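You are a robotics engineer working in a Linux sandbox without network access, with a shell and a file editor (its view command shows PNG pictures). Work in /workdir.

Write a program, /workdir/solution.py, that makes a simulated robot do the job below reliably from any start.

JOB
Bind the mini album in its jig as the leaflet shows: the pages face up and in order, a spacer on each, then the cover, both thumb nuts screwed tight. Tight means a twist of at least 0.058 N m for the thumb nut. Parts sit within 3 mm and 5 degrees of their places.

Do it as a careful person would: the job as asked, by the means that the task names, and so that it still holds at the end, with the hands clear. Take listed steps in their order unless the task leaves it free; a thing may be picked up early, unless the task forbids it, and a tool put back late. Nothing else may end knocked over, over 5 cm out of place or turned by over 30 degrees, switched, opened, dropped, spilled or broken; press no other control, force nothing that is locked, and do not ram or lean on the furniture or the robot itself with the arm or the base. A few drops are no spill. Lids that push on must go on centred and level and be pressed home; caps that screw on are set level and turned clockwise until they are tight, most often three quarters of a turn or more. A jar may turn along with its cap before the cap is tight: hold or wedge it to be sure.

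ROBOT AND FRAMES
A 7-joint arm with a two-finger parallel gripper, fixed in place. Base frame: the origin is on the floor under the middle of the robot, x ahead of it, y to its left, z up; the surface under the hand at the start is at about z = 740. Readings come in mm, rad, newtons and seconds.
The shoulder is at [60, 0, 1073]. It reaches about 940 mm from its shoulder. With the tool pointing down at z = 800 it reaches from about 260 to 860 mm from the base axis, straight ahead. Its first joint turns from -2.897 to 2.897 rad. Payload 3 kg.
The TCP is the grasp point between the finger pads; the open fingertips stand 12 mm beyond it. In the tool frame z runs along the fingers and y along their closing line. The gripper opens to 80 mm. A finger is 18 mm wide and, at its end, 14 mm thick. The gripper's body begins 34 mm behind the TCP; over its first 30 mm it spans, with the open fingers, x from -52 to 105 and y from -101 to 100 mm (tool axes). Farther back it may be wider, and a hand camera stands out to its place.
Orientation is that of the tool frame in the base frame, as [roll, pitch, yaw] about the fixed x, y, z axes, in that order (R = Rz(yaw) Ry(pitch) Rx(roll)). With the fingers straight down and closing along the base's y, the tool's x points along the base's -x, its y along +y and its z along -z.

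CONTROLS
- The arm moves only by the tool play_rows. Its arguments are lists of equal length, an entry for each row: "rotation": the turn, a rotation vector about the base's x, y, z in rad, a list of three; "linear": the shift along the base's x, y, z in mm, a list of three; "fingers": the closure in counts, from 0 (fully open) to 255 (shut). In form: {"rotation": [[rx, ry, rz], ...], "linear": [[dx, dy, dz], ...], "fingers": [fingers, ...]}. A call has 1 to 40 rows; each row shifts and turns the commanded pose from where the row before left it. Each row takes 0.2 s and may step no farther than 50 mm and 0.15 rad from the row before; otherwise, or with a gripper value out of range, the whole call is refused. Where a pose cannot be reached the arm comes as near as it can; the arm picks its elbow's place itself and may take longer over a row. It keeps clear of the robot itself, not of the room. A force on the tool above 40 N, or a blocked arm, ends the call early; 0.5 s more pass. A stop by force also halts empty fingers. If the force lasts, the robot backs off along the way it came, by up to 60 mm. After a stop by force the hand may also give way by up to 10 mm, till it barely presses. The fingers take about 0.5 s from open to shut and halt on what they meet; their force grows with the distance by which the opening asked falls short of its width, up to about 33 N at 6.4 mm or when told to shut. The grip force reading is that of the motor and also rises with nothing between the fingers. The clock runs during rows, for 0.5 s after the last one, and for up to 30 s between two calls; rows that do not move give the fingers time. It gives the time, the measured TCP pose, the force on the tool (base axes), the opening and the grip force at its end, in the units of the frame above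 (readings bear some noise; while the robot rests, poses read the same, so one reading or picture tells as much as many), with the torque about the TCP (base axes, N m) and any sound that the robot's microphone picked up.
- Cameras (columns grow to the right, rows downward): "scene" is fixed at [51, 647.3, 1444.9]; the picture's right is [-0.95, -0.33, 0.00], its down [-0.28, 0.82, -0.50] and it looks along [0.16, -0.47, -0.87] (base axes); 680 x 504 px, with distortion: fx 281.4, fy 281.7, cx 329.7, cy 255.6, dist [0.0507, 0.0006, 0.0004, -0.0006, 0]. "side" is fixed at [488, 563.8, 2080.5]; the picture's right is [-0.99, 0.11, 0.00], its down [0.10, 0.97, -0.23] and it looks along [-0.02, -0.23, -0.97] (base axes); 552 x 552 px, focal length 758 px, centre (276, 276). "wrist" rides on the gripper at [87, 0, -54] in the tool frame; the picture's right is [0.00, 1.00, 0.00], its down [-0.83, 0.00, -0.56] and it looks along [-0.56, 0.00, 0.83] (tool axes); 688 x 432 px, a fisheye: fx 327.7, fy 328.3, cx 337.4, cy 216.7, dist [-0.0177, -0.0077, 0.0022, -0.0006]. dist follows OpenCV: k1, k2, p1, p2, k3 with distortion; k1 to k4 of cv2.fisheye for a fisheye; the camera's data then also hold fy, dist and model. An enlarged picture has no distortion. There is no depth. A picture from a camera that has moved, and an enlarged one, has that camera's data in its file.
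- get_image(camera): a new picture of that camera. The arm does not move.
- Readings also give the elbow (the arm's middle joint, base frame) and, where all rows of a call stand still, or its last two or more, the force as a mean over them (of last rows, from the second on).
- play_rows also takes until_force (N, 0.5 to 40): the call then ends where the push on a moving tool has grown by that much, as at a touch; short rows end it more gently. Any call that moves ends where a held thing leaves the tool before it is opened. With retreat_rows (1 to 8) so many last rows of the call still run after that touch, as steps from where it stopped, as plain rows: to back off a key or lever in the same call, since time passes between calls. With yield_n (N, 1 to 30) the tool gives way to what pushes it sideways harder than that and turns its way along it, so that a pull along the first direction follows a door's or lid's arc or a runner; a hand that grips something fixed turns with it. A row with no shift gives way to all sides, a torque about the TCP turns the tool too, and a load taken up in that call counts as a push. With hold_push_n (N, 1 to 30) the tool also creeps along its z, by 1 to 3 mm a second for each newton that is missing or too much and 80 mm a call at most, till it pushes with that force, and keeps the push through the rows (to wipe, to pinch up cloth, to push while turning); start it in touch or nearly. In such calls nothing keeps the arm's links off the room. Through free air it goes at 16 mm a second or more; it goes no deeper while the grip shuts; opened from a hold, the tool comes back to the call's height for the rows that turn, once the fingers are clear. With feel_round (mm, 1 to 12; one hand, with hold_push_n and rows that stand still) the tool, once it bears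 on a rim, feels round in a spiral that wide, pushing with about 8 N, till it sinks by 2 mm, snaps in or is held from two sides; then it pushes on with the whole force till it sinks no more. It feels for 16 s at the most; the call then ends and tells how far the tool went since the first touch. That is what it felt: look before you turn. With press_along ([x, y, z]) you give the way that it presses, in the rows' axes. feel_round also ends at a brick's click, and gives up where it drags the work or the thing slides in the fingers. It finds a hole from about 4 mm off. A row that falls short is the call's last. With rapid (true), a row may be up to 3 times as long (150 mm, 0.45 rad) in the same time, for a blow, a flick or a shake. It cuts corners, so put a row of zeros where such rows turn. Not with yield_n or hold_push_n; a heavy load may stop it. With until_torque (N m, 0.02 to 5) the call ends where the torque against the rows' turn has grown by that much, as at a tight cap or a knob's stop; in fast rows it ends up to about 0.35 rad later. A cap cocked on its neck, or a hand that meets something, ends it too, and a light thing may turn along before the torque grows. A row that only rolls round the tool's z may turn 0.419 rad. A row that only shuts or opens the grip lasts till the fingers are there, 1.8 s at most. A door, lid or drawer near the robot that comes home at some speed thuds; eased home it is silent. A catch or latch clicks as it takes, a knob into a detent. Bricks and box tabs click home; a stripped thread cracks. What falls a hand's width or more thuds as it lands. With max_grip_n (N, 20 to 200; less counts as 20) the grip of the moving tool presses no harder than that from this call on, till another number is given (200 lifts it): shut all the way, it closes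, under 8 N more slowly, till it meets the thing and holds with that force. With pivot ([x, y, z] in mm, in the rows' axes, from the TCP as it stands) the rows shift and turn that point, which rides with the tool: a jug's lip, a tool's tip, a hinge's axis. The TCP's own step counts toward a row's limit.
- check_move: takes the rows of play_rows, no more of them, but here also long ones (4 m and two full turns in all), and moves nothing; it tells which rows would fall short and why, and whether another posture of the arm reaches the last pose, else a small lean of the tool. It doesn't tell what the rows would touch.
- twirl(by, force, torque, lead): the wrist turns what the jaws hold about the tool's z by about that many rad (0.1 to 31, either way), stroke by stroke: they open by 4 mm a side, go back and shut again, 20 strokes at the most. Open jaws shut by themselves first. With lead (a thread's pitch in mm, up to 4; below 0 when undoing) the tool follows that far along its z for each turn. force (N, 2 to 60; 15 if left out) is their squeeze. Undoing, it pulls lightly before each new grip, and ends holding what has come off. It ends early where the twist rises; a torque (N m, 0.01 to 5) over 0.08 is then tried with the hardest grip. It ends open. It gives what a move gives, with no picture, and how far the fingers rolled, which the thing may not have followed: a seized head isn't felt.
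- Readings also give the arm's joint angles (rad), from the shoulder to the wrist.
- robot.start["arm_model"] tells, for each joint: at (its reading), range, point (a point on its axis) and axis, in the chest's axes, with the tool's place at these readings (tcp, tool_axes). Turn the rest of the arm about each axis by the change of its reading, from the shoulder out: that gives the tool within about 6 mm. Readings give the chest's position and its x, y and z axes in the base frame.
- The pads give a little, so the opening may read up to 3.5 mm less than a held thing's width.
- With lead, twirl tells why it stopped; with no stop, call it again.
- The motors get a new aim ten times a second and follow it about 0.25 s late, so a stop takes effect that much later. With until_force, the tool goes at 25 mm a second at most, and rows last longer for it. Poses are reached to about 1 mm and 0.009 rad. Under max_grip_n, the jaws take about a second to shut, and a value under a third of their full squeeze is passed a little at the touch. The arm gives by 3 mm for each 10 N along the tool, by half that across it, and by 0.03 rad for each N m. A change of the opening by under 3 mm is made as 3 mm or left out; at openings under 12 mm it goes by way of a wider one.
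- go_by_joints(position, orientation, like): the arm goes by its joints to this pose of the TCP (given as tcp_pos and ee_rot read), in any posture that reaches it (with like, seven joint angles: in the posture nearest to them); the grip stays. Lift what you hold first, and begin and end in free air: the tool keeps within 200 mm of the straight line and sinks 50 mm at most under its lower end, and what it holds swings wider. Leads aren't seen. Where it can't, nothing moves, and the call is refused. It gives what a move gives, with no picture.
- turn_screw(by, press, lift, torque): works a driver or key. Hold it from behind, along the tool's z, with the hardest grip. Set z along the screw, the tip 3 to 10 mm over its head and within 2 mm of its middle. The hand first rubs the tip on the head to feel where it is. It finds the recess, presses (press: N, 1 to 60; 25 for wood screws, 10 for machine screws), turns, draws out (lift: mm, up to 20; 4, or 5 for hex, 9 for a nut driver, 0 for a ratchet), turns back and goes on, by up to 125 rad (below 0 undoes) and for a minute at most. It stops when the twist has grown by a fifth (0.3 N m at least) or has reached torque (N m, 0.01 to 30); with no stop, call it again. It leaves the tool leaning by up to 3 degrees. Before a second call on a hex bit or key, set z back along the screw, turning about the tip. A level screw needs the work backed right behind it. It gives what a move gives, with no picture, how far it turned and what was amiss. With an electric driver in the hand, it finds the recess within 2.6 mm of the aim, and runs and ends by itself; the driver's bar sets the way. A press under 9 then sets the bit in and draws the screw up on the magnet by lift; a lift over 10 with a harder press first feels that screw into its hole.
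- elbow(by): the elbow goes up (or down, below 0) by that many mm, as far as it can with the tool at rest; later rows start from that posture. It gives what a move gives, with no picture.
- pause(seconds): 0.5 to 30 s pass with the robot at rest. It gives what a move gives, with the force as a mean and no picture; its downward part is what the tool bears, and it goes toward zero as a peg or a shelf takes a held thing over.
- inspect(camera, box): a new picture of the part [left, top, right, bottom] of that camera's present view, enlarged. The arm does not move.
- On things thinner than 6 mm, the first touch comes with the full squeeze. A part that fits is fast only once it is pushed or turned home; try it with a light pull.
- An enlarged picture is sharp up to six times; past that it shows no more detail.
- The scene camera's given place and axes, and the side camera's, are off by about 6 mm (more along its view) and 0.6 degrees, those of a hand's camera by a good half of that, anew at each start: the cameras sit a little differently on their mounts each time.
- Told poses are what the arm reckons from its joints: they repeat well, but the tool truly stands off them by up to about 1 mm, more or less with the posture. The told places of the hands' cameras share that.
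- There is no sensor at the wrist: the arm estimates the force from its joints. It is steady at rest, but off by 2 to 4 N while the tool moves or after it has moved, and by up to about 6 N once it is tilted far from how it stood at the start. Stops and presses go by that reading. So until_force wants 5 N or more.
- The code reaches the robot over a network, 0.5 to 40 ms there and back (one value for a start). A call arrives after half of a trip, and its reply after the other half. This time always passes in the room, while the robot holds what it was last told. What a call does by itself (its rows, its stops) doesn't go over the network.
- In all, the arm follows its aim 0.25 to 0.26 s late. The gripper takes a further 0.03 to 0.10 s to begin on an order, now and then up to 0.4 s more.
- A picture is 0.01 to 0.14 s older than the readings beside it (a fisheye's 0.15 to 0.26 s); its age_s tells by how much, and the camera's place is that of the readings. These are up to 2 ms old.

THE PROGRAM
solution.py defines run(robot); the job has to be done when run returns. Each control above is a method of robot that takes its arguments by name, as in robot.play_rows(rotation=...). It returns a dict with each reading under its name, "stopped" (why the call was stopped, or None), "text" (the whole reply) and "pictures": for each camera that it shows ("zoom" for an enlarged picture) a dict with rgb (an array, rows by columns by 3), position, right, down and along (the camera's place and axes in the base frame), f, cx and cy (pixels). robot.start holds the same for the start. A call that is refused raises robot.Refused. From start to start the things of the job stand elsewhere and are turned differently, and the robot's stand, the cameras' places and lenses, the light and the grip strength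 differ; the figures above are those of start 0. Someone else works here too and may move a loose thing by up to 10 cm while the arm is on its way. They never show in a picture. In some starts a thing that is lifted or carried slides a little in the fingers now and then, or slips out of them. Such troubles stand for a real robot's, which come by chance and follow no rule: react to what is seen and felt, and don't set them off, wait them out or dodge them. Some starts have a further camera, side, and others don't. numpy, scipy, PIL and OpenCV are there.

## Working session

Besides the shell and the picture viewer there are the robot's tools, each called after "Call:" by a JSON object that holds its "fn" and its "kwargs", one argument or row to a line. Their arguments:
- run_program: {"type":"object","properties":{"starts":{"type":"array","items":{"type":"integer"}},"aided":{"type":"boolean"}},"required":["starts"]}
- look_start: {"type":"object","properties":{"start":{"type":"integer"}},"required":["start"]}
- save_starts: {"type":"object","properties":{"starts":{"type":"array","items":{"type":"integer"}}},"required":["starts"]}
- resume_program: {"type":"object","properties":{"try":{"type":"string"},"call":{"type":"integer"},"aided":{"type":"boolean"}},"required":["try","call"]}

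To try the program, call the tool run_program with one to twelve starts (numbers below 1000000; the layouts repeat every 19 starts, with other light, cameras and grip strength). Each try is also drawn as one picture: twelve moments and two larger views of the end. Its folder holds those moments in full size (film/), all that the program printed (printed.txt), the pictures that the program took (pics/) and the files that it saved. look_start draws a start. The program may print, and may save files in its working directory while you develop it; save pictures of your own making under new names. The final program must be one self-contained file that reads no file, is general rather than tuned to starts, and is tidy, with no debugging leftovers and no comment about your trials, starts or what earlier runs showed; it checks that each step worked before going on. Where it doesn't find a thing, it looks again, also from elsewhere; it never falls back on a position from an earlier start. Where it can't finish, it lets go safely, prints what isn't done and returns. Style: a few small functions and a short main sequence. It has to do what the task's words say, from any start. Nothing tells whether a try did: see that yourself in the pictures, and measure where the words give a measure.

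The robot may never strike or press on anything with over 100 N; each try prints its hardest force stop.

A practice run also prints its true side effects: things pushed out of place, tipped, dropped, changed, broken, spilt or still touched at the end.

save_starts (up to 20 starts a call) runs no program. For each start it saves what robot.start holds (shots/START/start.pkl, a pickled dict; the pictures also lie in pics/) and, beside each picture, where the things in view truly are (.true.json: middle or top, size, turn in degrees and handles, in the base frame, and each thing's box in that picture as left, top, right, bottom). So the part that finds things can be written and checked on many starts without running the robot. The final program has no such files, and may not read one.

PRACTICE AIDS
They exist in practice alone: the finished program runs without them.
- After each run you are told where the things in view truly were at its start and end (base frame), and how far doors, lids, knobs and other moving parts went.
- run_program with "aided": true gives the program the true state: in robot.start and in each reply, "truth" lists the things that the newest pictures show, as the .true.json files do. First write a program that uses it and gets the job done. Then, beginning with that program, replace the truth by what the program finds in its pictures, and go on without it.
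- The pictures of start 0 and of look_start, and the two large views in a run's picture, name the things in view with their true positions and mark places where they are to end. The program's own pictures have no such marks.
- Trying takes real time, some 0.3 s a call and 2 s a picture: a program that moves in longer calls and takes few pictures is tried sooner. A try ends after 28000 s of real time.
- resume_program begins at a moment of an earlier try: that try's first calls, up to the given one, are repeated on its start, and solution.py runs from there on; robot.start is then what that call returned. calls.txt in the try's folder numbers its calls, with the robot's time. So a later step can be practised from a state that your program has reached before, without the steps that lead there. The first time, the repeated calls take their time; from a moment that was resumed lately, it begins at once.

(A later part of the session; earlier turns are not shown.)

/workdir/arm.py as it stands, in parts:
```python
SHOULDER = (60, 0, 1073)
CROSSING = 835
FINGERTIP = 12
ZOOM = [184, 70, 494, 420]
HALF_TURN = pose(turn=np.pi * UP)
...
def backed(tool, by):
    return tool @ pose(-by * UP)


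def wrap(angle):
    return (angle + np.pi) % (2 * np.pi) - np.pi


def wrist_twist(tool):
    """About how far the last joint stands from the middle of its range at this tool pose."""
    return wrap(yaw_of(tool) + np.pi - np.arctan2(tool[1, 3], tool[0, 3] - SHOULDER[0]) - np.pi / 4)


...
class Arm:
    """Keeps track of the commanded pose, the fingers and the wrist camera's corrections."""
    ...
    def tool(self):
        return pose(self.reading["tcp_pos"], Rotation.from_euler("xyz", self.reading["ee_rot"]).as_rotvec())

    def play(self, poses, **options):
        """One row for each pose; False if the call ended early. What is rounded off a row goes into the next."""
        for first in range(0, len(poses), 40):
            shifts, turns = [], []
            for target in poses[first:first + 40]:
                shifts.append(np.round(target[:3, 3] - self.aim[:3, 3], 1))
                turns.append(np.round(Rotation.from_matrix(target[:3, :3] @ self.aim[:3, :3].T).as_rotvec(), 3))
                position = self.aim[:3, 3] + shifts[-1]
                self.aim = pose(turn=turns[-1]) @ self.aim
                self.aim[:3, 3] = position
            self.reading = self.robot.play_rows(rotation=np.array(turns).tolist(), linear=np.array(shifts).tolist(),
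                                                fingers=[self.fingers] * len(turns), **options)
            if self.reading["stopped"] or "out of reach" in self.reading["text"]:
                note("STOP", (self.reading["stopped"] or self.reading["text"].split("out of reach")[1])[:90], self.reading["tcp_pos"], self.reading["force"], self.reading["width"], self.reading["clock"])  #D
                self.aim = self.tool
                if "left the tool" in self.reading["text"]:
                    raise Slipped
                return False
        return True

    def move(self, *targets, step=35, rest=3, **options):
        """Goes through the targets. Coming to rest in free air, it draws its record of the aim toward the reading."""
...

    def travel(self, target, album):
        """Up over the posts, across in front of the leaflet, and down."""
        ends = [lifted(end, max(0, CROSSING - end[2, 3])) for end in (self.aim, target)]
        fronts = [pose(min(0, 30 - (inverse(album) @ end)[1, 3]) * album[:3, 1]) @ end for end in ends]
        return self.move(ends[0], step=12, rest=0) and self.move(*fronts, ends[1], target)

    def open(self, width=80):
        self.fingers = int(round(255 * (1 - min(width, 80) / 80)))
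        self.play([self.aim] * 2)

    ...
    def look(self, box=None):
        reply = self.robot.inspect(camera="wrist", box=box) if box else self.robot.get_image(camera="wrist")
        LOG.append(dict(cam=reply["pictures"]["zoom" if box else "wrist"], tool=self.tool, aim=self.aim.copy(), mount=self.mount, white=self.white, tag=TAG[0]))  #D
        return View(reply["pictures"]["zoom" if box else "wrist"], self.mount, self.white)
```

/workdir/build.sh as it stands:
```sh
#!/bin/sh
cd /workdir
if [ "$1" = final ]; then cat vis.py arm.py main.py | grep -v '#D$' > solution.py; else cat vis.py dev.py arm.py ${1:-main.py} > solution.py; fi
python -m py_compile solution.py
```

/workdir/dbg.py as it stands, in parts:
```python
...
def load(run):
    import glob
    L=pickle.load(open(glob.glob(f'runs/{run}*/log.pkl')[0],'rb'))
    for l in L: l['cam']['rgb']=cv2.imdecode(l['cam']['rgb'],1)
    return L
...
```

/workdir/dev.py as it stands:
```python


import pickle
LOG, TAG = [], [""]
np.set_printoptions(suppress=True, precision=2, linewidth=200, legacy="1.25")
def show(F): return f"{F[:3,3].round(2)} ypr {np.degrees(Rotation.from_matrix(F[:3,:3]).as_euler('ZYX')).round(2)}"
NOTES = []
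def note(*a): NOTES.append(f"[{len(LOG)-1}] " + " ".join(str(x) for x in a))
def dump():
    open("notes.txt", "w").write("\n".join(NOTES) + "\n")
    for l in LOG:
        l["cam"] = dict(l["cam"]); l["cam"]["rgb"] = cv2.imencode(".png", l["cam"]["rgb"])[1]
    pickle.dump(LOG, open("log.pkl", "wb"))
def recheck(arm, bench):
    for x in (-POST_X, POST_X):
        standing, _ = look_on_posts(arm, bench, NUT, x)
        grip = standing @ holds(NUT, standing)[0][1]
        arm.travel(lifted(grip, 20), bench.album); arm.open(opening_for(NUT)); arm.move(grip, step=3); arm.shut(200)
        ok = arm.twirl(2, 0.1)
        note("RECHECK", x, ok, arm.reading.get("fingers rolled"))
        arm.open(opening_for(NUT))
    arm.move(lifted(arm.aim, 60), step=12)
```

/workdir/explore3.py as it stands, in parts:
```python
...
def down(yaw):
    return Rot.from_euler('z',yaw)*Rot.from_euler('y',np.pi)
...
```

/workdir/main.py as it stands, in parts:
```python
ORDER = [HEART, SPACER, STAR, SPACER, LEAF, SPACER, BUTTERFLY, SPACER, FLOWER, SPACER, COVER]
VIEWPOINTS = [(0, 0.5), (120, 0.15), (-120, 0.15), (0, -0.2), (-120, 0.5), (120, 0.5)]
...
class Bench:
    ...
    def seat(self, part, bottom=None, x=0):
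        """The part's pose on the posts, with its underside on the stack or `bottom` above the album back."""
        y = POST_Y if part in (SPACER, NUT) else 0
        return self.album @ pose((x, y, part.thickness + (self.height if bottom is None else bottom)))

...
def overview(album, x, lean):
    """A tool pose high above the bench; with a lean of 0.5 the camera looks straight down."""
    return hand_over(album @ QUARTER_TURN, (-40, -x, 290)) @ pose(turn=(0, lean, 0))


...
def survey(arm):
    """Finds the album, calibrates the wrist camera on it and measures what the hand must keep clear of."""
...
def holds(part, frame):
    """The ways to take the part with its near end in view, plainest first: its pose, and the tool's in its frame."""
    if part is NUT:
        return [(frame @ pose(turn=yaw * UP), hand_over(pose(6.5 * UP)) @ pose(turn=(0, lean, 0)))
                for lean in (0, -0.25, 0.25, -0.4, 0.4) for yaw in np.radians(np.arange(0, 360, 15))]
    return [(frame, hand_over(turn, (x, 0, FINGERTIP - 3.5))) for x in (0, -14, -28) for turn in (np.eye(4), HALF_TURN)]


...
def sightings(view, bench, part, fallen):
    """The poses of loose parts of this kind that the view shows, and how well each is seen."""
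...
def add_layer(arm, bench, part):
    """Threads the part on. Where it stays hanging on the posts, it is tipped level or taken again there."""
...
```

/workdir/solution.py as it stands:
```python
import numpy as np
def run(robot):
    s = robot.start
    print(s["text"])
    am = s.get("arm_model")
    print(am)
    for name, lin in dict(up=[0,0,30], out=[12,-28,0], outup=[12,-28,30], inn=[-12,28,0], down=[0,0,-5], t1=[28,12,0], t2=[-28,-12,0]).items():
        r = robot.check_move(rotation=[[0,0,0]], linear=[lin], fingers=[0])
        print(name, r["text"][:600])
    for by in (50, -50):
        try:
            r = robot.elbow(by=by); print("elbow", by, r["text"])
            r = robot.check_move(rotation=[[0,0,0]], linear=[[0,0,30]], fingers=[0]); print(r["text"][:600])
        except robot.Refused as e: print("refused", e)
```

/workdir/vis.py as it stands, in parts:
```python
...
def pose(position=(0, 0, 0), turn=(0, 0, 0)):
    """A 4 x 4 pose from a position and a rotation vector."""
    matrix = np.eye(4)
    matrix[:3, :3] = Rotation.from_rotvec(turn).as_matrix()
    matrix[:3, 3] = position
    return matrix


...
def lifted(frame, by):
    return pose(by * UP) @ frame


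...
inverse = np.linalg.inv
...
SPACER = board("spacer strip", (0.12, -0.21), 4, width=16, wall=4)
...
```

Call:
{"fn": "resume_program", "kwargs": {
  "try": "027_start129",
  "call": 53
}}

```text
start 129: the program ran to its end; ended at 93 s after 11 calls; force stops 0; side effects: none; picture: runs/028_start129/film.png
truly, at the start (base frame, mm): heart page middle [383.0, -209.0, 755.0], turned -139.0 degrees; spacer strip middle [174.0, -274.0, 754.0], turned -127.0 degrees; star page middle [10.0, -488.0, 755.0], turned -141.0 degrees; spacer strip middle [202.0, -295.0, 754.0], turned -127.0 degrees; leaf page middle [326.0, -140.0, 755.0], turned -142.0 degrees; spacer strip middle [229.0, -315.0, 754.0], turned -127.0 degrees; butterfly page middle [131.0, -621.0, 755.0], turned -135.0 degrees; spacer strip middle [256.0, -336.0, 754.0], turned -127.0 degrees; flower page middle [440.0, -279.0, 755.0], turned -143.0 degrees; spacer strip middle [283.0, -357.0, 754.0], turned -127.0 degrees; album cover middle [71.0, -554.0, 753.0], turned -137.0 degrees; thumb nut middle [307.0, -540.0, 746.0], turned -48.0 degrees; thumb nut middle [106.0, -351.0, 746.0], turned 149.0 degrees; page rest middle [383.0, -209.0, 746.0], turned -141.0 degrees; spacer rest middle [229.0, -315.0, 746.0], turned -127.0 degrees; album back middle [293.0, -453.0, 778.0], turned -135.0 degrees
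truly, at the end (base frame, mm): heart page middle [293.0, -453.0, 762.0], turned -135.0 degrees; spacer strip middle [174.0, -274.0, 754.0], turned -127.0 degrees; star page middle [10.0, -488.0, 755.0], turned -141.0 degrees; spacer strip middle [202.0, -295.0, 754.0], turned -127.0 degrees; leaf page middle [326.0, -140.0, 755.0], turned -142.0 degrees; spacer strip middle [229.0, -315.0, 754.0], turned -127.0 degrees; butterfly page middle [131.0, -621.0, 755.0], turned -135.0 degrees; spacer strip middle [256.0, -336.0, 754.0], turned -127.0 degrees; flower page middle [440.0, -279.0, 755.0], turned -143.0 degrees; spacer strip middle [283.0, -357.0, 754.0], turned -127.0 degrees; album cover middle [71.0, -554.0, 753.0], turned -137.0 degrees; thumb nut middle [307.0, -540.0, 746.0], turned -48.0 degrees; thumb nut middle [106.0, -351.0, 746.0], turned 149.0 degrees; spacer rest middle [229.0, -315.0, 746.0], turned -127.0 degrees; album back middle [293.0, -453.0, 778.0], turned -135.0 degrees; page rest middle [383.0, -209.0, 746.0], turned -141.0 degrees
0 mm and 0.0 rad)
joints allow a turn about the tool's z of: [0.698, -0.175]
chest position: [-0.0, 0.0, 1072.9]
chest axes: [[1.0, 0.0, 0.0], [0.0, 1.0, 0.0], [0.0, 0.0, 1.0]]
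{'at': [-0.18675, -0.45693, -0.34715, 2.5693, -0.17837, 1.01316, -0.40492], 'range': [[-2.86234, 2.86234], [-1.72788, 1.72788], [-2.86234, 2.86234], [0.10472, 3.03687], [-2.86234, 2.86234], [-0.57596, 3.12414], [-3.64774, 2.07694]], 'point': [[60.0, 0.0, 0.0], [60.0, 0.0, 0.0], [-77.0, 25.9, 283.6], [-13.8, -14.6, 317.8], [319.2, -173.6, 183.3], [319.2, -173.6, 183.3], [400.0, -208.3, 76.2]], 'axis': [[0.0, 0.0, 1.0], [0.1857, 0.9826, 0.0], [-0.4335, 0.0819, 0.8974], [0.4747, 0.8673, 0.1501], [0.7793, -0.3348, -0.5297], [0.3946, 0.9189, -0.0003], [-0.0007, -0.0001, -1.0]], 'slides': [False, False, False, False, False, False, False], 'tcp': [399.9, -208.3, -23.8], 'tool_axes': [[-1.0, 0.0006, 0.0007], [0.0006, 1.0, -0.0001], [-0.0007, -0.0001, -1.0]]}
up would fall short: row 1 (row 1: the arm would meet the robot's body; short by 30.0 mm and 0.0 rad; another posture of the arm reaches the last pose)
out every row is in reach
outup every row is in reach
inn would fall short: row 1 (row 1: the arm would meet the robot's body; short by 9.0 mm and 0.0 rad; another posture of the arm reaches the last pose)
down every row is in reach
t1 every row is in reach
t2 every row is in reach
elbow 50 clock: 92.7
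tcp_pos: [174.0, -273.2, 793.3]
ee_rot: [3.128, -0.002, 0.92]
force: [1.8, 0.0, -2.6]
moment: [0.02, 0.19, -0.15]
width: 79.9
grasp_force: 0.1
joint angles: [1.112, -0.15, -2.545, 2.951, -0.899, 0.094, 1.679]
elbow: [51.1, -123.1, 1375.0]
out of reach, approached as far as the arm can: row 1
chest position: [-0.0, 0.0, 1072.9]
chest axes: [[1.0, 0.0, 0.0], [0.0, 1.0, 0.0], [0.0, 0.0, 1.0]]
would fall short: row 1 (row 1: the arm would meet the robot's body; short by 30.0 mm and 0.0 rad; another posture of the arm reaches the last pose)
elbow -50 clock: 93.5
tcp_pos: [174.0, -273.2, 793.3]
ee_rot: [3.128, -0.002, 0.92]
force: [1.8, 0.0, -2.7]
moment: [0.02, 0.17, -0.16]
width: 79.9
grasp_force: 0.0
joint angles: [1.112, -0.15, -2.545, 2.951, -0.899, 0.094, 1.679]
elbow: [51.1, -123.1, 1375.0]
out of reach, approached as far as the arm can: row 1
chest position: [-0.0, 0.0, 1072.9]
chest axes: [[1.0, 0.0, 0.0], [0.0, 1.0, 0.0], [0.0, 0.0, 1.0]]
would fall short: row 1 (row 1: the arm would meet the robot's body; short by 30.0 mm and 0.0 rad; another posture of the arm reaches the last pose)
```

```bash
cd /workdir; cp main.py main_v027.py; cp arm.py arm_v027.py; cp vis.py vis_v027.py
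python - <<'EOF'
s=open('arm.py').read()
s=s.replace('''            if self.reading["stopped"] or "out of reach" in self.reading["text"]:
''','''            JOINTS.append((len(LOG) - 1, self.reading["clock"], *self.reading["tcp_pos"], *self.reading["joint angles"], *self.reading["elbow"], *(self.tool - self.aim)[:3, 3]))  #D
            if self.reading["stopped"] or "out of reach" in self.reading["text"]:
''')
open('arm.py','w').write(s)
s=open('dev.py').read()
s=s.replace('NOTES = []','NOTES, JOINTS = [], []').replace('def dump():\n','def dump():\n    np.savetxt("joints.txt", np.array(JOINTS), fmt="%7.2f")\n')
open('dev.py','w').write(s)
EOF
cat > short.py <<'EOF'


def run(robot):
    arm = Arm(robot)
    try:
        bench = survey(arm)
        for part in ORDER[:2]:
            add_layer(arm, bench, part)
    except (Unfinished, robot.Refused) as trouble:
        print(trouble)
    finally:
        dump()
EOF
cat main.py short.py > main_short.py; ./build.sh main_short.py
```

```text
(no output)
```

Call:
{"fn": "run_program", "kwargs": {
  "starts": [129,110]
}}

```text
start 129: the program ran to its end; ended at 137 s after 79 calls; force stops 0; side effects: none; picture: runs/029_start129/film.png
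truly, at the start (base frame, mm): heart page middle [383.0, -209.0, 755.0], turned -139.0 degrees; spacer strip middle [174.0, -274.0, 754.0], turned -127.0 degrees; star page middle [10.0, -488.0, 755.0], turned -141.0 degrees; spacer strip middle [202.0, -295.0, 754.0], turned -127.0 degrees; leaf page middle [326.0, -140.0, 755.0], turned -142.0 degrees; spacer strip middle [229.0, -315.0, 754.0], turned -127.0 degrees; butterfly page middle [131.0, -621.0, 755.0], turned -135.0 degrees; spacer strip middle [256.0, -336.0, 754.0], turned -127.0 degrees; flower page middle [440.0, -279.0, 755.0], turned -143.0 degrees; spacer strip middle [283.0, -357.0, 754.0], turned -127.0 degrees; album cover middle [71.0, -554.0, 753.0], turned -137.0 degrees; thumb nut middle [307.0, -540.0, 746.0], turned -48.0 degrees; thumb nut middle [106.0, -351.0, 746.0], turned 149.0 degrees; page rest middle [383.0, -209.0, 746.0], turned -141.0 degrees; spacer rest middle [229.0, -315.0, 746.0], turned -127.0 degrees; album back middle [293.0, -453.0, 778.0], turned -135.0 degrees
truly, at the end (base frame, mm): heart page middle [293.0, -453.0, 762.0], turned -135.0 degrees; spacer strip middle [174.0, -274.0, 754.0], turned -127.0 degrees; star page middle [10.0, -488.0, 755.0], turned -141.0 degrees; spacer strip middle [202.0, -295.0, 754.0], turned -127.0 degrees; leaf page middle [326.0, -140.0, 755.0], turned -142.0 degrees; spacer strip middle [308.0, -467.0, 763.0], turned -135.0 degrees; butterfly page middle [131.0, -621.0, 755.0], turned -135.0 degrees; spacer strip middle [256.0, -336.0, 754.0], turned -127.0 degrees; flower page middle [440.0, -279.0, 755.0], turned -143.0 degrees; spacer strip middle [283.0, -357.0, 754.0], turned -127.0 degrees; album cover middle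 [71.0, -554.0, 753.0], turned -137.0 degrees; thumb nut middle [307.0, -540.0, 746.0], turned -48.0 degrees; thumb nut middle [106.0, -351.0, 746.0], turned 149.0 degrees; album back middle [293.0, -453.0, 778.0], turned -135.0 degrees; spacer rest middle [229.0, -315.0, 746.0], turned -127.0 degrees; leaflet middle [479.0, -628.0, 873.0], turned -127.0 degrees

start 110: the program ran to its end; ended at 120 s after 67 calls; force stops 0; side effects: none; picture: runs/029_start110/film.png
truly, at the start (base frame, mm): heart page middle [383.0, -209.0, 755.0], turned -139.0 degrees; spacer strip middle [174.0, -274.0, 754.0], turned -127.0 degrees; star page middle [10.0, -488.0, 755.0], turned -141.0 degrees; spacer strip middle [202.0, -295.0, 754.0], turned -127.0 degrees; leaf page middle [326.0, -140.0, 755.0], turned -142.0 degrees; spacer strip middle [229.0, -315.0, 754.0], turned -127.0 degrees; butterfly page middle [131.0, -621.0, 755.0], turned -135.0 degrees; spacer strip middle [256.0, -336.0, 754.0], turned -127.0 degrees; flower page middle [440.0, -279.0, 755.0], turned -143.0 degrees; spacer strip middle [283.0, -357.0, 754.0], turned -127.0 degrees; album cover middle [71.0, -554.0, 753.0], turned -137.0 degrees; thumb nut middle [307.0, -540.0, 746.0], turned -48.0 degrees; thumb nut middle [106.0, -351.0, 746.0], turned 149.0 degrees; spacer rest middle [229.0, -315.0, 746.0], turned -127.0 degrees; album back middle [293.0, -453.0, 778.0], turned -135.0 degrees; page rest middle [383.0, -209.0, 746.0], turned -141.0 degrees
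truly, at the end (base frame, mm): heart page middle [293.0, -453.0, 762.0], turned -135.0 degrees; spacer strip middle [309.0, -468.0, 763.0], turned -135.0 degrees; star page middle [10.0, -488.0, 755.0], turned -141.0 degrees; spacer strip middle [202.0, -295.0, 754.0], turned -127.0 degrees; leaf page middle [326.0, -140.0, 755.0], turned -142.0 degrees; spacer strip middle [229.0, -315.0, 754.0], turned -127.0 degrees; butterfly page middle [131.0, -621.0, 755.0], turned -135.0 degrees; spacer strip middle [256.0, -336.0, 754.0], turned -127.0 degrees; flower page middle [440.0, -279.0, 755.0], turned -143.0 degrees; spacer strip middle [283.0, -357.0, 754.0], turned -127.0 degrees; album cover middle [71.0, -554.0, 753.0], turned -137.0 degrees; thumb nut middle [307.0, -540.0, 746.0], turned -48.0 degrees; thumb nut middle [106.0, -351.0, 746.0], turned 149.0 degrees; album back middle [294.0, -453.0, 778.0], turned -135.0 degrees; spacer rest middle [229.0, -315.0, 746.0], turned -127.0 degrees; leaflet middle [479.0, -628.0, 873.0], turned -127.0 degrees
```

```bash
cd /workdir; for s in 129 110; do echo == $s; cut -c1-140 runs/029_start$s/joints.txt; grep -v "seen\|level" runs/029_start$s/notes.txt | cut -c1-220; done
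```

```text
== 129
  -1.00    3.40  270.30 -415.60 1048.80   -0.47    0.09   -0.59    1.99   -0.08    1.56   -0.26  126.00  -86.10 1380.90    0.10   -0.40   -0
   0.00    5.80  294.10 -398.00 1049.00   -0.49   -0.38   -0.55    2.53   -0.21    0.75   -0.11   -5.20  -14.10 1393.10   -0.43    0.02   -0
   1.00    7.60  237.80 -454.30 1048.80   -0.51   -0.30   -0.69    2.44   -0.16    0.76   -0.30    4.00  -29.00 1393.00   -0.20    0.41   -0
   2.00    9.90  294.90 -454.70  870.00   -0.44    0.29   -0.63    2.36    0.31    0.56   -0.53  179.00 -109.00 1357.10    0.26   -0.11    0
   3.00   13.30  294.00 -454.30  834.20   -0.76    0.34   -0.31    2.35    0.22    0.48   -1.99  171.90 -140.90 1345.00   -0.62    0.32    0
   4.00   17.40  295.30 -454.20  849.70   -0.41    0.60   -0.69    1.96    0.24    1.20   -0.45  251.90 -140.00 1297.10    0.67    0.43   -0
   5.00   21.60  294.50 -454.50  850.10   -0.42    0.71   -0.84    1.89    0.67    1.42    0.75  262.00 -157.00 1276.20   -0.13    0.10    0
   6.00   24.30  294.40 -455.00  850.10   -0.41    0.39   -0.78    2.35    1.38    0.79    0.07  198.10 -123.00 1342.00   -0.19   -0.33    0
   7.00   26.40  294.60 -454.50  815.30   -0.12    0.62   -0.91    2.29    0.88    0.64    0.66  277.00  -91.10 1300.10   -0.04    0.17    0
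   8.00   27.80  294.70 -454.20  834.70   -0.07    0.58   -0.96    2.30    0.83    0.66    0.69  268.00  -82.90 1311.00    0.08    0.42   -0
   8.00   31.90  265.60 -425.50 1048.40   -0.07    0.18   -1.04    1.97   -0.02    1.55   -0.35  151.00  -78.00 1377.10    0.28   -0.38   -0
   9.00   37.60  387.90 -204.90  824.70    0.13    0.13   -0.63    2.75    0.28    0.29    1.66  173.80  -34.10 1377.00   -0.01   -0.17   -0
  10.00   38.80  387.90 -204.90  824.70    0.13    0.13   -0.63    2.75    0.28    0.29    1.66  173.80  -34.10 1377.00   -0.01   -0.12   -0
  10.00   44.30  383.40 -209.80  762.10   -0.13    0.37   -0.29    2.67    0.68    0.16    1.33  242.00  -48.00 1340.00    0.29   -0.02    0
  10.00   45.90  383.40 -209.80  762.10   -0.13    0.37   -0.29    2.67    0.68    0.16    1.33  242.00  -48.00 1340.00    0.21   -0.01    0
  10.00   47.80  382.90 -209.90  834.80    0.17    0.09   -0.71    2.76    0.18    0.33    1.71  158.00  -37.10 1382.00   -0.29   -0.11   -0
  10.00   50.70  293.40 -453.10  816.10   -0.44    0.45   -0.60    2.33    0.54    0.50    0.88  221.00 -125.90 1327.80   -0.29   -0.01   -0
  10.00   52.00  293.40 -453.00  813.00   -0.44    0.46   -0.59    2.33    0.55    0.50    0.87  221.90 -128.00 1326.20   -0.31    0.09   -0
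  11.00   53.90  293.30 -452.80  806.20   -0.46    0.47   -0.58    2.32    0.56    0.48    0.86  224.90 -131.00 1322.20   -0.11    0.26   -0
  12.00   55.60  293.50 -452.60  802.90   -0.46    0.48   -0.57    2.32    0.57    0.48    0.85  227.10 -132.90 1319.80    0.02    0.38   -0
  13.00   61.30  292.40 -453.80  797.70   -0.47    0.50   -0.56    2.31    0.58    0.47    0.84  229.00 -136.30 1316.90   -0.09    0.27    0
  13.00   62.60  293.30 -453.10  797.90   -0.47    0.50   -0.56    2.31    0.58    0.47    0.85  229.00 -135.10 1316.90   -0.19   -0.13    0
  14.00   65.10  293.80 -453.60  780.60   -0.49    0.54   -0.52    2.30    0.61    0.44    0.83  239.20 -142.00 1306.00    0.67   -0.49    0
  14.00   66.00  293.80 -453.60  780.70   -0.49    0.54   -0.52    2.30    0.61    0.44    0.83  238.90 -142.00 1306.90    0.47   -0.34    0
  14.00   67.50  293.20 -453.10  835.20   -0.39    0.41   -0.66    2.34    0.47    0.53    0.93  212.90 -116.10 1337.00   -0.13    0.16    0
  14.00   71.00  293.40 -452.80  869.50   -0.63    0.26   -0.45    2.37    0.21    0.56   -0.45  161.00 -118.00 1359.80   -0.03    0.36   -0
  14.00   72.10  293.40 -452.80  869.50   -0.63    0.26   -0.45    2.37    0.21    0.56   -0.45  161.00 -118.00 1359.80   -0.02    0.25   -0
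  15.00   75.00  265.00 -424.90 1048.70   -0.56    0.10   -0.52    1.97   -0.10    1.55   -0.29  127.00  -89.70 1380.00    0.08    0.25    0
  16.00   80.30  176.80 -267.90  825.40   -0.41   -0.12   -0.90    3.03   -0.48    0.21    1.38   44.90  -64.10 1392.90   -0.35   -0.43    0
  17.00   81.70  176.80 -267.90  825.40   -0.41   -0.12   -0.90    3.03   -0.48    0.21    1.38   44.90  -64.10 1392.90   -0.24   -0.30    0
  17.00   87.40  173.90 -273.10  766.90    1.34   -0.29   -2.83    2.84   -1.35    0.09    2.07   46.90 -167.00 1354.00   -0.14    1.00    2
  17.00   88.30  173.90 -273.10  766.90    1.34   -0.29   -2.83    2.84   -1.35    0.09    2.07   46.90 -167.00 1354.00   -0.14    1.00    2
  17.00   91.30  173.80 -273.10  814.50    0.99    0.04   -2.08    3.03    0.33    0.12    0.82  106.10  -63.10 1390.10    0.16    0.50    0
  17.00   92.60  174.10 -272.90  814.50    1.00    0.04   -2.07    3.03    0.33    0.12    0.82  106.00  -61.90 1389.90    0.41    0.55    0
  17.00   93.50  174.00 -273.30  835.00    1.14    0.20   -2.10    3.01    0.68    0.27    0.59  134.20  -10.00 1391.10    0.31    0.15   -0
  17.00   97.00  179.90 -509.20 1048.30    0.96   -0.03   -2.27    2.08   -0.11    1.17   -0.48   76.10  -87.90 1387.00   -0.49    1.05   -0
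  18.00  101.70  234.10 -307.30  823.80    0.93   -0.10   -2.09    2.85   -0.39    0.26    1.44   73.90 -102.00 1383.10    0.56    0.64    0
  19.00  103.10  234.00 -307.30  823.80    0.93   -0.10   -2.09    2.85   -0.39    0.26    1.44   73.90 -102.00 1383.10    0.29    0.45    0
  19.00  108.40  228.50 -315.90  762.80    1.38   -0.38   -2.69    2.70   -1.13    0.19    2.00   59.20 -189.10 1339.10    0.39    0.15   -0
  19.00  109.50  228.50 -315.90  762.80    1.38   -0.38   -2.69    2.70   -1.13    0.19    2.00   59.20 -189.10 1339.10    0.27    0.10   -0
  19.00  111.20  227.10 -316.10  835.00    0.86   -0.02   -1.97    2.86   -0.12    0.26    1.23   94.00  -76.90 1387.80   -1.13   -0.10   -0
  19.00  113.60  308.50 -467.60  817.60    1.30   -0.54   -2.43    2.25   -0.67    0.57    1.73   54.00 -222.10 1312.90    0.17    0.20    0
  19.00  115.10  308.40 -467.50  814.70    1.31   -0.54   -2.44    2.25   -0.68    0.57    1.74   54.00 -224.00 1310.90    0.02    0.34    0
  20.00  116.50  307.40 -467.90  813.00    1.32   -0.54   -2.45    2.25   -0.69    0.57    1.75   56.00 -224.10 1311.10   -0.49    0.24   -0
  21.00  118.30  307.50 -468.00  806.40    1.33   -0.56   -2.47    2.24   -0.72    0.55    1.77   58.00 -227.00 1307.90   -0.34    0.07    0
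  22.00  120.00  308.10 -468.50  803.00    1.34   -0.57   -2.47    2.22   -0.70    0.60    1.76   59.00 -232.10 1302.90    0.16   -0.15    0
  23.00  125.60  306.90 -468.80  797.30    1.34   -0.58   -2.48    2.23   -0.73    0.55    1.78   57.00 -234.10 1301.30    0.21    0.29   -0
  23.00  126.90  307.90 -468.20  797.30    1.34   -0.58   -2.48    2.23   -0.73    0.55    1.78   57.00 -234.10 1301.30    0.11   -0.11   -0
  24.00  129.30  307.30 -467.80  780.80    1.37   -0.62   -2.52    2.22   -0.77    0.53    1.81   58.90 -243.10 1290.90   -0.12    0.43    0
  24.00  130.40  307.30 -467.80  780.80    1.37   -0.62   -2.52    2.22   -0.77    0.53    1.81   58.90 -243.10 1290.90   -0.08    0.30    0
  24.00  131.90  307.30 -467.90  834.50    1.26   -0.50   -2.38    2.26   -0.65    0.60    1.72   52.00 -212.00 1322.20   -0.08    0.20   -0
  24.00  135.40  293.30 -453.20  869.30    0.88   -0.56   -2.01    2.31   -0.80    0.73    0.24   -8.00 -200.00 1322.20    0.22   -0.00    0
  24.00  136.80  293.30 -453.20  869.30    0.88   -0.56   -2.01    2.31   -0.80    0.73    0.24   -8.00 -200.00 1322.20    0.15   -0.00    0
[-1] album guess 0.91 [ 298. -444.  759.] ypr [44.  0.  0.]
[0] album 0.93 0.99 [ 294.61 -454.63  750.86] ypr [45.04 -0.    0.01]
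[8] mount [-0.82 -0.99 -7.05] ypr [-0.22 -0.05  0.1 ] album [ 293.29 -453.08  758.57] ypr [-134.94   -0.01   -0.09] 1.0
[8] leaflet [165.75   0.14   1.05] -198 220
[9] hold -3.5 [-234.68 -109.     -4.24] ypr [-3.64  0.02  0.08] lean 0.0 0.0 1.0 [120.6 108.6  81.9 130.2 124.3]
[10] close heart page 0.9 [ 383.04 -209.79  753.5 ] ypr [-138.58   -0.15   -0.46] twist -2.64 1.656
[10] at grip [0.3 0.  0.1] [-0.1, 0.2, -1.7]
[15]   posts [ 0.17 -0.25 -0.31] 0.8
[15] PLACED heart page [-0.06  0.2   0.39] ypr [ 0.06  0.13 -0.14] [0.96, 0.96, 0.96, 0.96, 0.96, 0.96, 0.04, 0.01, 0.02] 72.1
[15]   spine 1.0
[16] hold -3.1 [ -42.14 -211.9    -3.81] ypr [ 7.47 -0.    0.09] lean 0.0 0.0 1.0 [125.9  55.7 130.7 126.2 123. ]
[17] close spacer strip 0.85 [ 174.1  -274.22  755.6 ] ypr [-127.24   -0.18    0.64] twist -1.85 1.381
[17] at grip [-0.1  1.   2.8] [0.0, 0.2, -2.3]
[17] GRASP FAILED 20.2
[18] hold -3.05 [ -53.07 -143.39   -5.25] ypr [ 7.52 -0.01  0.09] lean 0.0 0.0 1.0 [65.  34.4 67.1 65.3 97.3]
[19] close spacer strip 0.83 [ 228.03 -316.19  754.67] ypr [-127.18   -1.12    0.09] twist -1.95 1.443
[19] at grip [ 0.4  0.2 -0.4] [1.4, 0.2, -1.9]
[25]   posts [ 0.56 -0.23  0.65] 0.8
[25] PLACED spacer strip [ 0.12 -0.29  0.08] ypr [-0.02  0.02 -0.  ] [0.95, 0.67, 0.01, 0.03, 0.02, 0.02, 0.02, 0.01] 136.8
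[25]   spine 1.0
== 110
  -1.00    3.40  257.90 -426.90 1048.80   -1.25    0.09    0.18    1.97   -0.14    1.57   -0.24  107.90  -98.90 1379.90   -0.30    0.30   -0
   0.00    5.90  294.50 -397.30 1049.40   -1.24   -0.33    0.19    2.53    0.16    0.74   -0.37   65.90   29.30 1398.00    0.09    0.21    0
   1.00    7.70  237.20 -453.50 1048.50   -1.29   -0.24    0.07    2.45    0.14    0.75   -0.52   67.10   -3.10 1399.00    0.06   -0.15   -0
   2.00   10.10  293.30 -454.20  870.10   -1.20    0.23    0.10    2.36   -0.04    0.55   -0.27  123.00 -138.90 1361.90   -0.36   -0.11    0
   3.00   13.50  293.50 -454.40  833.80   -1.44    0.34    0.32    2.36   -0.23    0.47   -1.66  109.20 -173.90 1344.90   -0.15   -0.27   -0
   4.00   17.70  294.40 -454.40  849.80   -1.09    0.48    0.04    1.96   -0.15    1.19   -0.17  164.10 -192.90 1315.30    0.80   -0.29   -0
   5.00   21.90  293.80 -453.70  850.00   -1.06    0.51   -0.12    1.94    0.29    1.25    1.02  162.10 -200.90 1310.20    0.16    0.40   -0
   6.00   24.70  293.30 -453.90  849.60   -1.24    0.28    0.08    2.38    1.16    0.54    0.17  119.90 -154.90 1354.00   -0.39    0.18   -0
   7.00   26.90  293.70 -454.00  815.40   -0.80    0.38   -0.27    2.35    0.24    0.44    1.10  177.90 -152.00 1336.90    0.03    0.12    0
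   8.00   28.40  293.70 -454.20  835.30   -0.78    0.33   -0.29    2.35    0.21    0.48    1.12  169.10 -142.10 1346.20    0.02   -0.11    0
   8.00   32.50  265.50 -425.40 1049.20   -0.87    0.10   -0.20    1.97   -0.11    1.56   -0.26  119.00  -95.10 1380.00    0.02   -0.31    0
   9.00   38.20  387.90 -203.40  826.00   -0.63    0.10    0.07    2.76   -0.02    0.28    1.87  154.10  -61.90 1378.80    0.21    0.38   -0
  10.00   39.30  388.00 -203.40  826.10   -0.63    0.10    0.07    2.76   -0.02    0.28    1.87  154.10  -61.90 1378.80    0.25    0.27   -0
  10.00   44.80  382.50 -209.60  762.20   -0.52    0.33   -0.03    2.71    0.14    0.11    1.74  215.90  -90.90 1345.20   -0.55   -0.23   -0
  10.00   46.40  382.50 -209.60  762.20   -0.52    0.33   -0.03    2.71    0.14    0.11    1.74  215.90  -90.90 1345.20   -0.39   -0.16   -0
  10.00   48.30  382.20 -209.40  834.30   -0.44    0.07   -0.13    2.77    0.04    0.33    1.81  148.00  -53.10 1382.90   -0.69    0.04   -0
  10.00   51.20  293.00 -453.20  815.40   -0.82    0.38   -0.25    2.35    0.22    0.44    1.10  175.00 -152.90 1337.10    0.01   -0.06   -0
  10.00   52.60  293.20 -453.20  813.60   -0.85    0.38   -0.22    2.35    0.20    0.43    1.12  172.10 -156.00 1337.00    0.21   -0.04    0
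  11.00   54.50  293.00 -453.40  806.60   -0.86    0.40   -0.21    2.34    0.20    0.43    1.11  176.00 -160.20 1333.10   -0.35   -0.13    0
  12.00   56.30  293.30 -454.30  802.90   -0.86    0.41   -0.21    2.34    0.21    0.42    1.11  177.20 -163.00 1330.90   -0.15   -0.79    0
  13.00   62.00  293.40 -454.80  797.30   -0.85    0.43   -0.21    2.33    0.21    0.41    1.11  181.10 -165.00 1327.20    1.10    0.05   -0
  13.00   63.40  293.60 -453.40  797.50   -0.85    0.42   -0.21    2.33    0.21    0.41    1.11  181.10 -164.80 1328.00    0.20    0.35    0
  14.00   65.90  293.60 -453.40  780.00   -0.86    0.47   -0.20    2.32    0.23    0.38    1.10  187.00 -174.20 1317.90    0.24   -0.26   -0
  14.00   67.00  293.70 -453.30  780.00   -0.85    0.47   -0.21    2.32    0.22    0.38    1.11  188.90 -173.20 1318.10    0.27   -0.08   -0
  14.00   68.60  293.70 -453.10  835.20   -0.80    0.33   -0.27    2.35    0.16    0.49    1.16  166.80 -143.00 1345.90    0.27    0.12    0
  14.00   72.10  293.30 -452.50  869.80   -1.03    0.23   -0.06    2.37    0.03    0.55   -0.34  133.90 -133.10 1361.90   -0.33    0.42    0
  14.00   73.20  293.30 -452.50  869.80   -1.03    0.23   -0.06    2.37    0.03    0.55   -0.34  133.90 -133.10 1361.90   -0.23    0.29    0
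  15.00   76.20  265.70 -424.90 1048.20   -0.96    0.10   -0.10    1.97   -0.13    1.56   -0.26  117.00  -96.90 1380.10    0.27    0.09   -0
  16.00   83.40  177.40 -265.90  825.70    0.78    0.87   -1.50    2.92    1.46    0.87    0.15  291.90  114.00 1273.00   -0.01    0.57   -0
  17.00   86.70  177.50 -265.90  825.70    0.78    0.87   -1.50    2.92    1.46    0.87    0.15  291.90  114.00 1273.00    0.09    0.40   -0
  17.00   92.00  174.40 -273.30  764.60    0.50    0.91   -1.17    2.82    1.72    0.83   -0.02  333.00   63.20 1240.00   -0.11   -0.00   -0
  17.00   93.20  174.40 -273.30  764.60    0.50    0.91   -1.17    2.82    1.72    0.83   -0.02  333.00   63.20 1240.00   -0.08   -0.00   -0
  17.00   94.90  174.40 -273.20  835.10    0.78    0.87   -1.54    2.92    1.42    0.88    0.14  290.00  111.00 1276.10   -0.08    0.10    0
  17.00   97.60  308.30 -467.60  817.50    0.14    1.04   -1.22    2.18    1.28    1.01    0.49  355.10  -36.90 1209.00    0.02   -0.10    0
  17.00   99.00  308.00 -467.40  814.40    0.13    1.04   -1.21    2.18    1.28    1.00    0.49  354.80  -37.90 1207.80   -0.28    0.13   -0
  18.00  100.80  308.60 -467.20  808.50    0.13    1.05   -1.20    2.18    1.29    1.00    0.48  355.90  -39.90 1205.00    0.00    0.09    0
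  19.00  102.50  308.60 -467.90  804.80    0.13    1.06   -1.20    2.18    1.32    0.99    0.47  358.10  -38.10 1201.00   -0.10   -0.64    0
  20.00  108.20  307.70 -467.80  799.30    0.12    1.06   -1.18    2.17    1.32    0.98    0.47  358.00  -42.00 1200.10    0.43    0.45    0
  20.00  109.50  308.60 -467.50  799.20    0.12    1.06   -1.18    2.17    1.32    0.98    0.47  358.00  -42.00 1200.10    0.23   -0.25    0
  21.00  112.20  308.80 -467.30  780.70    0.09    1.09   -1.14    2.16    1.37    0.97    0.45  362.00  -47.10 1189.20    0.06   -0.17    0
  21.00  113.40  308.80 -467.30  780.70    0.09    1.09   -1.14    2.16    1.37    0.97    0.45  362.00  -47.10 1189.20    0.04   -0.12    0
  21.00  114.90  308.60 -466.70  834.70    0.17    1.02   -1.26    2.20    1.26    1.03    0.49  351.80  -31.10 1217.10   -0.16    0.48   -0
  21.00  118.50  293.70 -452.80  869.00    0.19    0.78   -1.27    2.29    1.02    0.90   -0.99  309.00  -31.90 1281.20    0.14   -0.02   -0
  21.00  119.80  293.70 -452.80  869.00    0.19    0.78   -1.27    2.29    1.02    0.90   -0.99  309.00  -31.90 1281.20    0.10   -0.01   -0
[-1] album guess 0.87 [ 286. -456.  759.] ypr [44.  0.  0.]
[0] album 0.94 0.94 [ 293.65 -454.12  750.35] ypr [44.27  0.01  0.  ]
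[8] mount [-1.02 -0.9  -5.92] ypr [-0.11  0.12 -0.05] album [ 293.47 -452.74  758.64] ypr [-134.9     0.03   -0.13] 1.0
[8] leaflet [164.01   0.15   1.05] -204 223
[9] hold -3.8 [-234.91 -109.46   -3.3 ] ypr [-3.63 -0.01  0.12] lean 0.0 0.0 1.0 [120.8 108.8  82.1 130.4 125.4]
[10] close heart page 0.87 [ 382.94 -209.27  753.73] ypr [-138.54   -0.1    -0.81] twist -2.65 1.871
[10] at grip [-0.5 -0.2 -0. ] [1.6, 0.9, 1.0]
[15]   posts [-0.12 -0.12 -0.37] 0.8
[15] PLACED heart page [ 0.2  -0.01  0.68] ypr [-0.1   0.05  0.09] [0.96, 0.96, 0.96, 0.96, 0.74, 0.96, 0.04, 0.03, 0.0] 73.2
[15]   spine 1.0
[16] hold -3.01 [ -42.51 -212.45   -3.42] ypr [ 7.39 -0.04  0.12] lean 0.0 0.0 1.0 [126.6  56.3 131.4 126.9 123.5]
[17] close spacer strip 0.85 [ 174.59 -273.27  756.4 ] ypr [-127.22    0.2     0.42] twist -1.85 0.148
[17] at grip [-0.1 -0.  -0.3] [2.3, 1.3, 0.7]
[22]   posts [-0.38 -0.22  0.01] 0.8
[22] PLACED spacer strip [0.07 0.17 0.29] ypr [-0.03  0.08 -0.  ] [0.96, 0.96, 0.01, 0.02, 0.02, 0.02, 0.02, 0.02] 119.8
[22]   spine 1.0
```

```bash
cd /workdir; python - <<'EOF'
s=open('arm.py').read()
old=s[s.index('    def travel(self'):s.index('    def open(self')]
new='''    def rise(self, album):
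        """Up to the crossing height; where the arm's reach ends on the way, slantwise toward the album."""
        top = at_crossing(self.aim)
        if self.move(top, step=12, rest=0):
            return True
        way = np.array([*(album - top)[:2, 3], 0])
        return not self.reading["stopped"] and self.move(pose(way / 4) @ top, step=12, rest=0)

    def travel(self, target, album):
        """Up over the posts, across in front of the leaflet, and down."""
        if not self.rise(album):
            return False
        ends = self.aim, at_crossing(target)
        fronts = [pose(min(0, 30 - (inverse(album) @ end)[1, 3]) * album[:3, 1]) @ end for end in ends]
        return self.move(*fronts, ends[1], target)

    def untangle(self):
        """Near its own body the arm swings its elbow aside; high in the air, this brings back its plain posture."""
        joints, (x, y, z) = self.reading["joint angles"], self.reading["tcp_pos"]
        if abs(joints[2]) > UNTANGLE[0] and z > 1000:
            like = [np.arctan2(y, x - SHOULDER[0]), 0, 0, joints[3], 0, joints[5], -wrist_twist(self.tool) - np.pi / 4]
            with suppress(self.robot.Refused):
                self.reading = self.robot.go_by_joints(position=[x, y, z], orientation=self.reading["ee_rot"], like=like)
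            note("UNTANGLE", joints, self.reading["joint angles"], self.reading["stopped"], (self.tool - self.aim)[:3, 3].round(1))  #D
            self.aim = self.tool

'''
s=s.replace(old,new)
s=s.replace('''def wrap(angle):''','''def at_crossing(tool):
    return lifted(tool, max(0, CROSSING - tool[2, 3]))


def wrap(angle):''')
s=s.replace("CROSSING = 835\n","CROSSING = 835\nUNTANGLE = [0.3]\n")
open('arm.py','w').write(s)
EOF
cat > reach.py <<'EOF'


def run(robot):
    arm = Arm(robot)
    try:
        bench = survey(arm)
        arm.travel(overview(bench.album, *VIEWPOINTS[0]), bench.album)
        view = arm.look()
        places = [p for p, s in sightings(view, bench, SPACER, False)]
        place = min(places, key=lambda p: np.hypot(p[0, 3] - 60, p[1, 3]))
        print("nearest", show(place), np.hypot(place[0, 3] - 60, place[1, 3]))
        for thr in (0.3, 9):
          UNTANGLE[0] = thr
          for k in (0, 1):
            for vp in VIEWPOINTS[:4]:
                t0 = arm.travel(overview(bench.album, *vp), bench.album)
                j0 = arm.reading["joint angles"]
                c0 = arm.reading["clock"]
                arm.untangle()
                j1 = arm.reading["joint angles"]
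                c1 = arm.reading["clock"]
                frame, hold = holds(SPACER, place)[k]
                t1 = arm.travel(frame @ hold @ pose((8, 0, -62)), bench.album)
                grip = lifted(frame @ hold, 6) 
                arm.open(30)
                t2 = t1 and arm.move(backed(grip, 30), lifted(grip, 4), step=3, until_force=8)
                print(thr, k, vp, t0, t1, t2, "j3 %.1f>%.1f %.1fs" % (j0[2], j1[2], c1 - c0), "err", (arm.tool - lifted(grip, 4))[:3, 3].round(1), np.round(arm.reading["joint angles"], 1), "tw %.1f" % wrist_twist(grip))
                arm.travel(lifted(bench.seat(SPACER, 44) @ hold, 3), bench.album)
                arm.open()
    except (Unfinished, robot.Refused) as trouble:
        print(trouble)
    finally:
        dump()
EOF
cat main.py reach.py > main_short.py; ./build.sh main_short.py
python - <<'EOF'
import glob,json,numpy as np
for s in range(19):
    fs=glob.glob(f'shots/{s}/pics/*.true.json')
    th={}
    for f in fs:
        d=json.load(open(f))
        for t in (d if isinstance(d,list) else d.get('things',d)):
            p=t.get('middle') or t.get('top'); th[(t['name'],tuple(p))]=np.hypot(p[0]-60,p[1])
    k=sorted(th,key=th.get)
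    print(s,[(a[0][:8],round(th[a])) for a in k[:3]])
EOF
```

```text
Traceback (most recent call last):
  File "<stdin>", line 8, in <module>
TypeError: 'NoneType' object is not subscriptable
```

```bash
cd /workdir; python - <<'EOF'
import glob,json,numpy as np
for s in range(19):
    fs=glob.glob(f'shots/{s}/pics/*.true.json')
    th={}
    for f in fs:
        d=json.load(open(f))
        for t in (d if isinstance(d,list) else d.get('things',d)):
            p=t.get('middle') or t.get('top')
            if p is None: 
                ks=[k for k in t if 'middle' in k or 'top' in k]
                if not ks: continue
                p=t[ks[0]]
            th[(t['name'],tuple(p))]=np.hypot(p[0]-60,p[1])
    k=sorted(th,key=th.get)
    print(s,[(a[0][:8],round(th[a])) for a in k[:3]])
EOF
```

```text
0 [('thumb nu', 1014), ('spacer r', 1014), ('page res', 1014)]
1 [('thumb nu', 1014), ('spacer r', 1014), ('page res', 1014)]
2 [('thumb nu', 1014), ('page res', 1014), ('album co', 1024)]
3 [('thumb nu', 1014), ('spacer r', 1014), ('page res', 1014)]
4 [('thumb nu', 1014), ('page res', 1014), ('spacer r', 1014)]
5 [('thumb nu', 1014), ('page res', 1014), ('spacer r', 1014)]
6 [('thumb nu', 1014), ('page res', 1014), ('spacer r', 1014)]
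7 [('thumb nu', 1014), ('page res', 1014), ('spacer r', 1014)]
8 [('thumb nu', 1014), ('spacer r', 1014), ('page res', 1014)]
9 [('thumb nu', 1014), ('page res', 1014), ('spacer r', 1014)]
10 [('thumb nu', 1014), ('page res', 1014), ('spacer r', 1014)]
11 [('thumb nu', 1014), ('page res', 1014), ('album co', 1024)]
12 [('thumb nu', 1014), ('page res', 1014), ('album co', 1024)]
13 [('thumb nu', 1014), ('spacer r', 1014), ('page res', 1014)]
14 [('thumb nu', 1014), ('album co', 1024), ('spacer s', 1025)]
15 [('thumb nu', 1014), ('spacer r', 1014), ('page res', 1014)]
16 [('thumb nu', 1014), ('album co', 1024), ('spacer s', 1025)]
17 [('thumb nu', 1014), ('spacer r', 1014), ('page res', 1014)]
18 [('thumb nu', 1014), ('page res', 1014), ('album co', 1024)]
```

```bash
cd /workdir; head -c 700 $(ls shots/0/pics/*.true.json | head -1)
```

```text
{"time_s": 0.0, "things": [{"name": "heart page", "centre": [331.0, 414.0, 755.0], "size": [140.0, 58.0, 6.0], "yaw": -29.0, "tilt": 0, "foot_top_z": [752.0, 758.0], "box": [235, 260, 283, 309]}, {"name": "spacer strip", "centre": [408.0, 176.0, 754.0], "size": [140.0, 16.0, 4.0], "yaw": -37.0, "tilt": 0, "foot_top_z": [752.0, 756.0], "box": [258, 194, 284, 227]}, {"name": "star page", "centre": [570.0, 105.0, 755.0], "size": [140.0, 58.0, 6.0], "yaw": -64.0, "tilt": 0, "foot_top_z": [752.0, 758.0], "box": [224, 166, 244, 199]}, {"name": "spacer strip", "centre": [428.0, 204.0, 754.0], "size": [140.0, 16.0, 4.0], "yaw": -37.0, "tilt": 0, "foot_top_z": [752.0, 756.0], "box": [248, 199, 273, 2
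```

```bash
cd /workdir; python - <<'EOF'
import glob,json,numpy as np
for s in range(19):
    th={}
    for f in glob.glob(f'shots/{s}/pics/*.true.json'):
        for t in json.load(open(f))['things']:
            p=t.get('centre')
            if p and 'rest' not in t['name']: th[(t['name'],tuple(p))]=np.hypot(p[0]-60,p[1])
    k=sorted(th,key=th.get)
    print(s,[(a[0][:8],round(th[a])) for a in k[:3]], [(a[0][:8],round(th[a])) for a in k[-3:]])
EOF
```

```text
0 [('spacer s', 390), ('leaf pag', 405), ('spacer s', 421)] [('thumb nu', 670), ('thumb nu', 688), ('butterfl', 693)]
1 [('leaf pag', 385), ('spacer s', 410), ('spacer s', 441)] [('thumb nu', 667), ('thumb nu', 668), ('butterfl', 699)]
2 [('leaf pag', 345), ('spacer s', 346), ('spacer s', 378)] [('album co', 546), ('butterfl', 625), ('thumb nu', 654)]
3 [('spacer s', 339), ('spacer s', 373), ('leaf pag', 399)] [('album co', 609), ('thumb nu', 610), ('butterfl', 690)]
4 [('spacer s', 347), ('spacer s', 374), ('spacer s', 402)] [('album co', 604), ('thumb nu', 656), ('butterfl', 686)]
5 [('spacer s', 328), ('spacer s', 360), ('spacer s', 393)] [('butterfl', 593), ('thumb nu', 600), ('thumb nu', 608)]
6 [('leaf pag', 313), ('spacer s', 331), ('spacer s', 363)] [('album co', 562), ('butterfl', 636), ('thumb nu', 687)]
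7 [('spacer s', 322), ('spacer s', 354), ('spacer s', 386)] [('butterfl', 572), ('thumb nu', 594), ('thumb nu', 619)]
8 [('spacer s', 468), ('spacer s', 491), ('leaf pag', 496)] [('butterfl', 734), ('thumb nu', 768), ('thumb nu', 795)]
9 [('leaf pag', 310), ('spacer s', 337), ('spacer s', 368)] [('thumb nu', 601), ('butterfl', 615), ('thumb nu', 689)]
10 [('spacer s', 270), ('spacer s', 301), ('leaf pag', 302)] [('thumb nu', 564), ('butterfl', 613), ('thumb nu', 630)]
11 [('leaf pag', 259), ('spacer s', 308), ('spacer s', 334)] [('album co', 562), ('butterfl', 615), ('thumb nu', 617)]
12 [('spacer s', 335), ('spacer s', 361), ('spacer s', 388)] [('thumb nu', 634), ('thumb nu', 758), ('leaflet', 775)]
13 [('spacer s', 339), ('spacer s', 373), ('spacer s', 407)] [('flower p', 587), ('thumb nu', 616), ('thumb nu', 655)]
14 [('spacer s', 342), ('spacer s', 375), ('spacer s', 409)] [('flower p', 589), ('album co', 648), ('butterfl', 720)]
15 [('spacer s', 297), ('leaf pag', 301), ('spacer s', 327)] [('album co', 554), ('thumb nu', 594), ('butterfl', 625)]
16 [('spacer s', 440), ('spacer s', 468), ('leaf pag', 492)] [('butterfl', 718), ('thumb nu', 735), ('thumb nu', 776)]
17 [('spacer s', 424), ('spacer s', 457), ('spacer s', 491)] [('thumb nu', 699), ('butterfl', 706), ('flower p', 712)]
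18 [('spacer s', 389), ('spacer s', 420), ('spacer s', 450)] [('butterfl', 686), ('thumb nu', 689), ('thumb nu', 752)]
```

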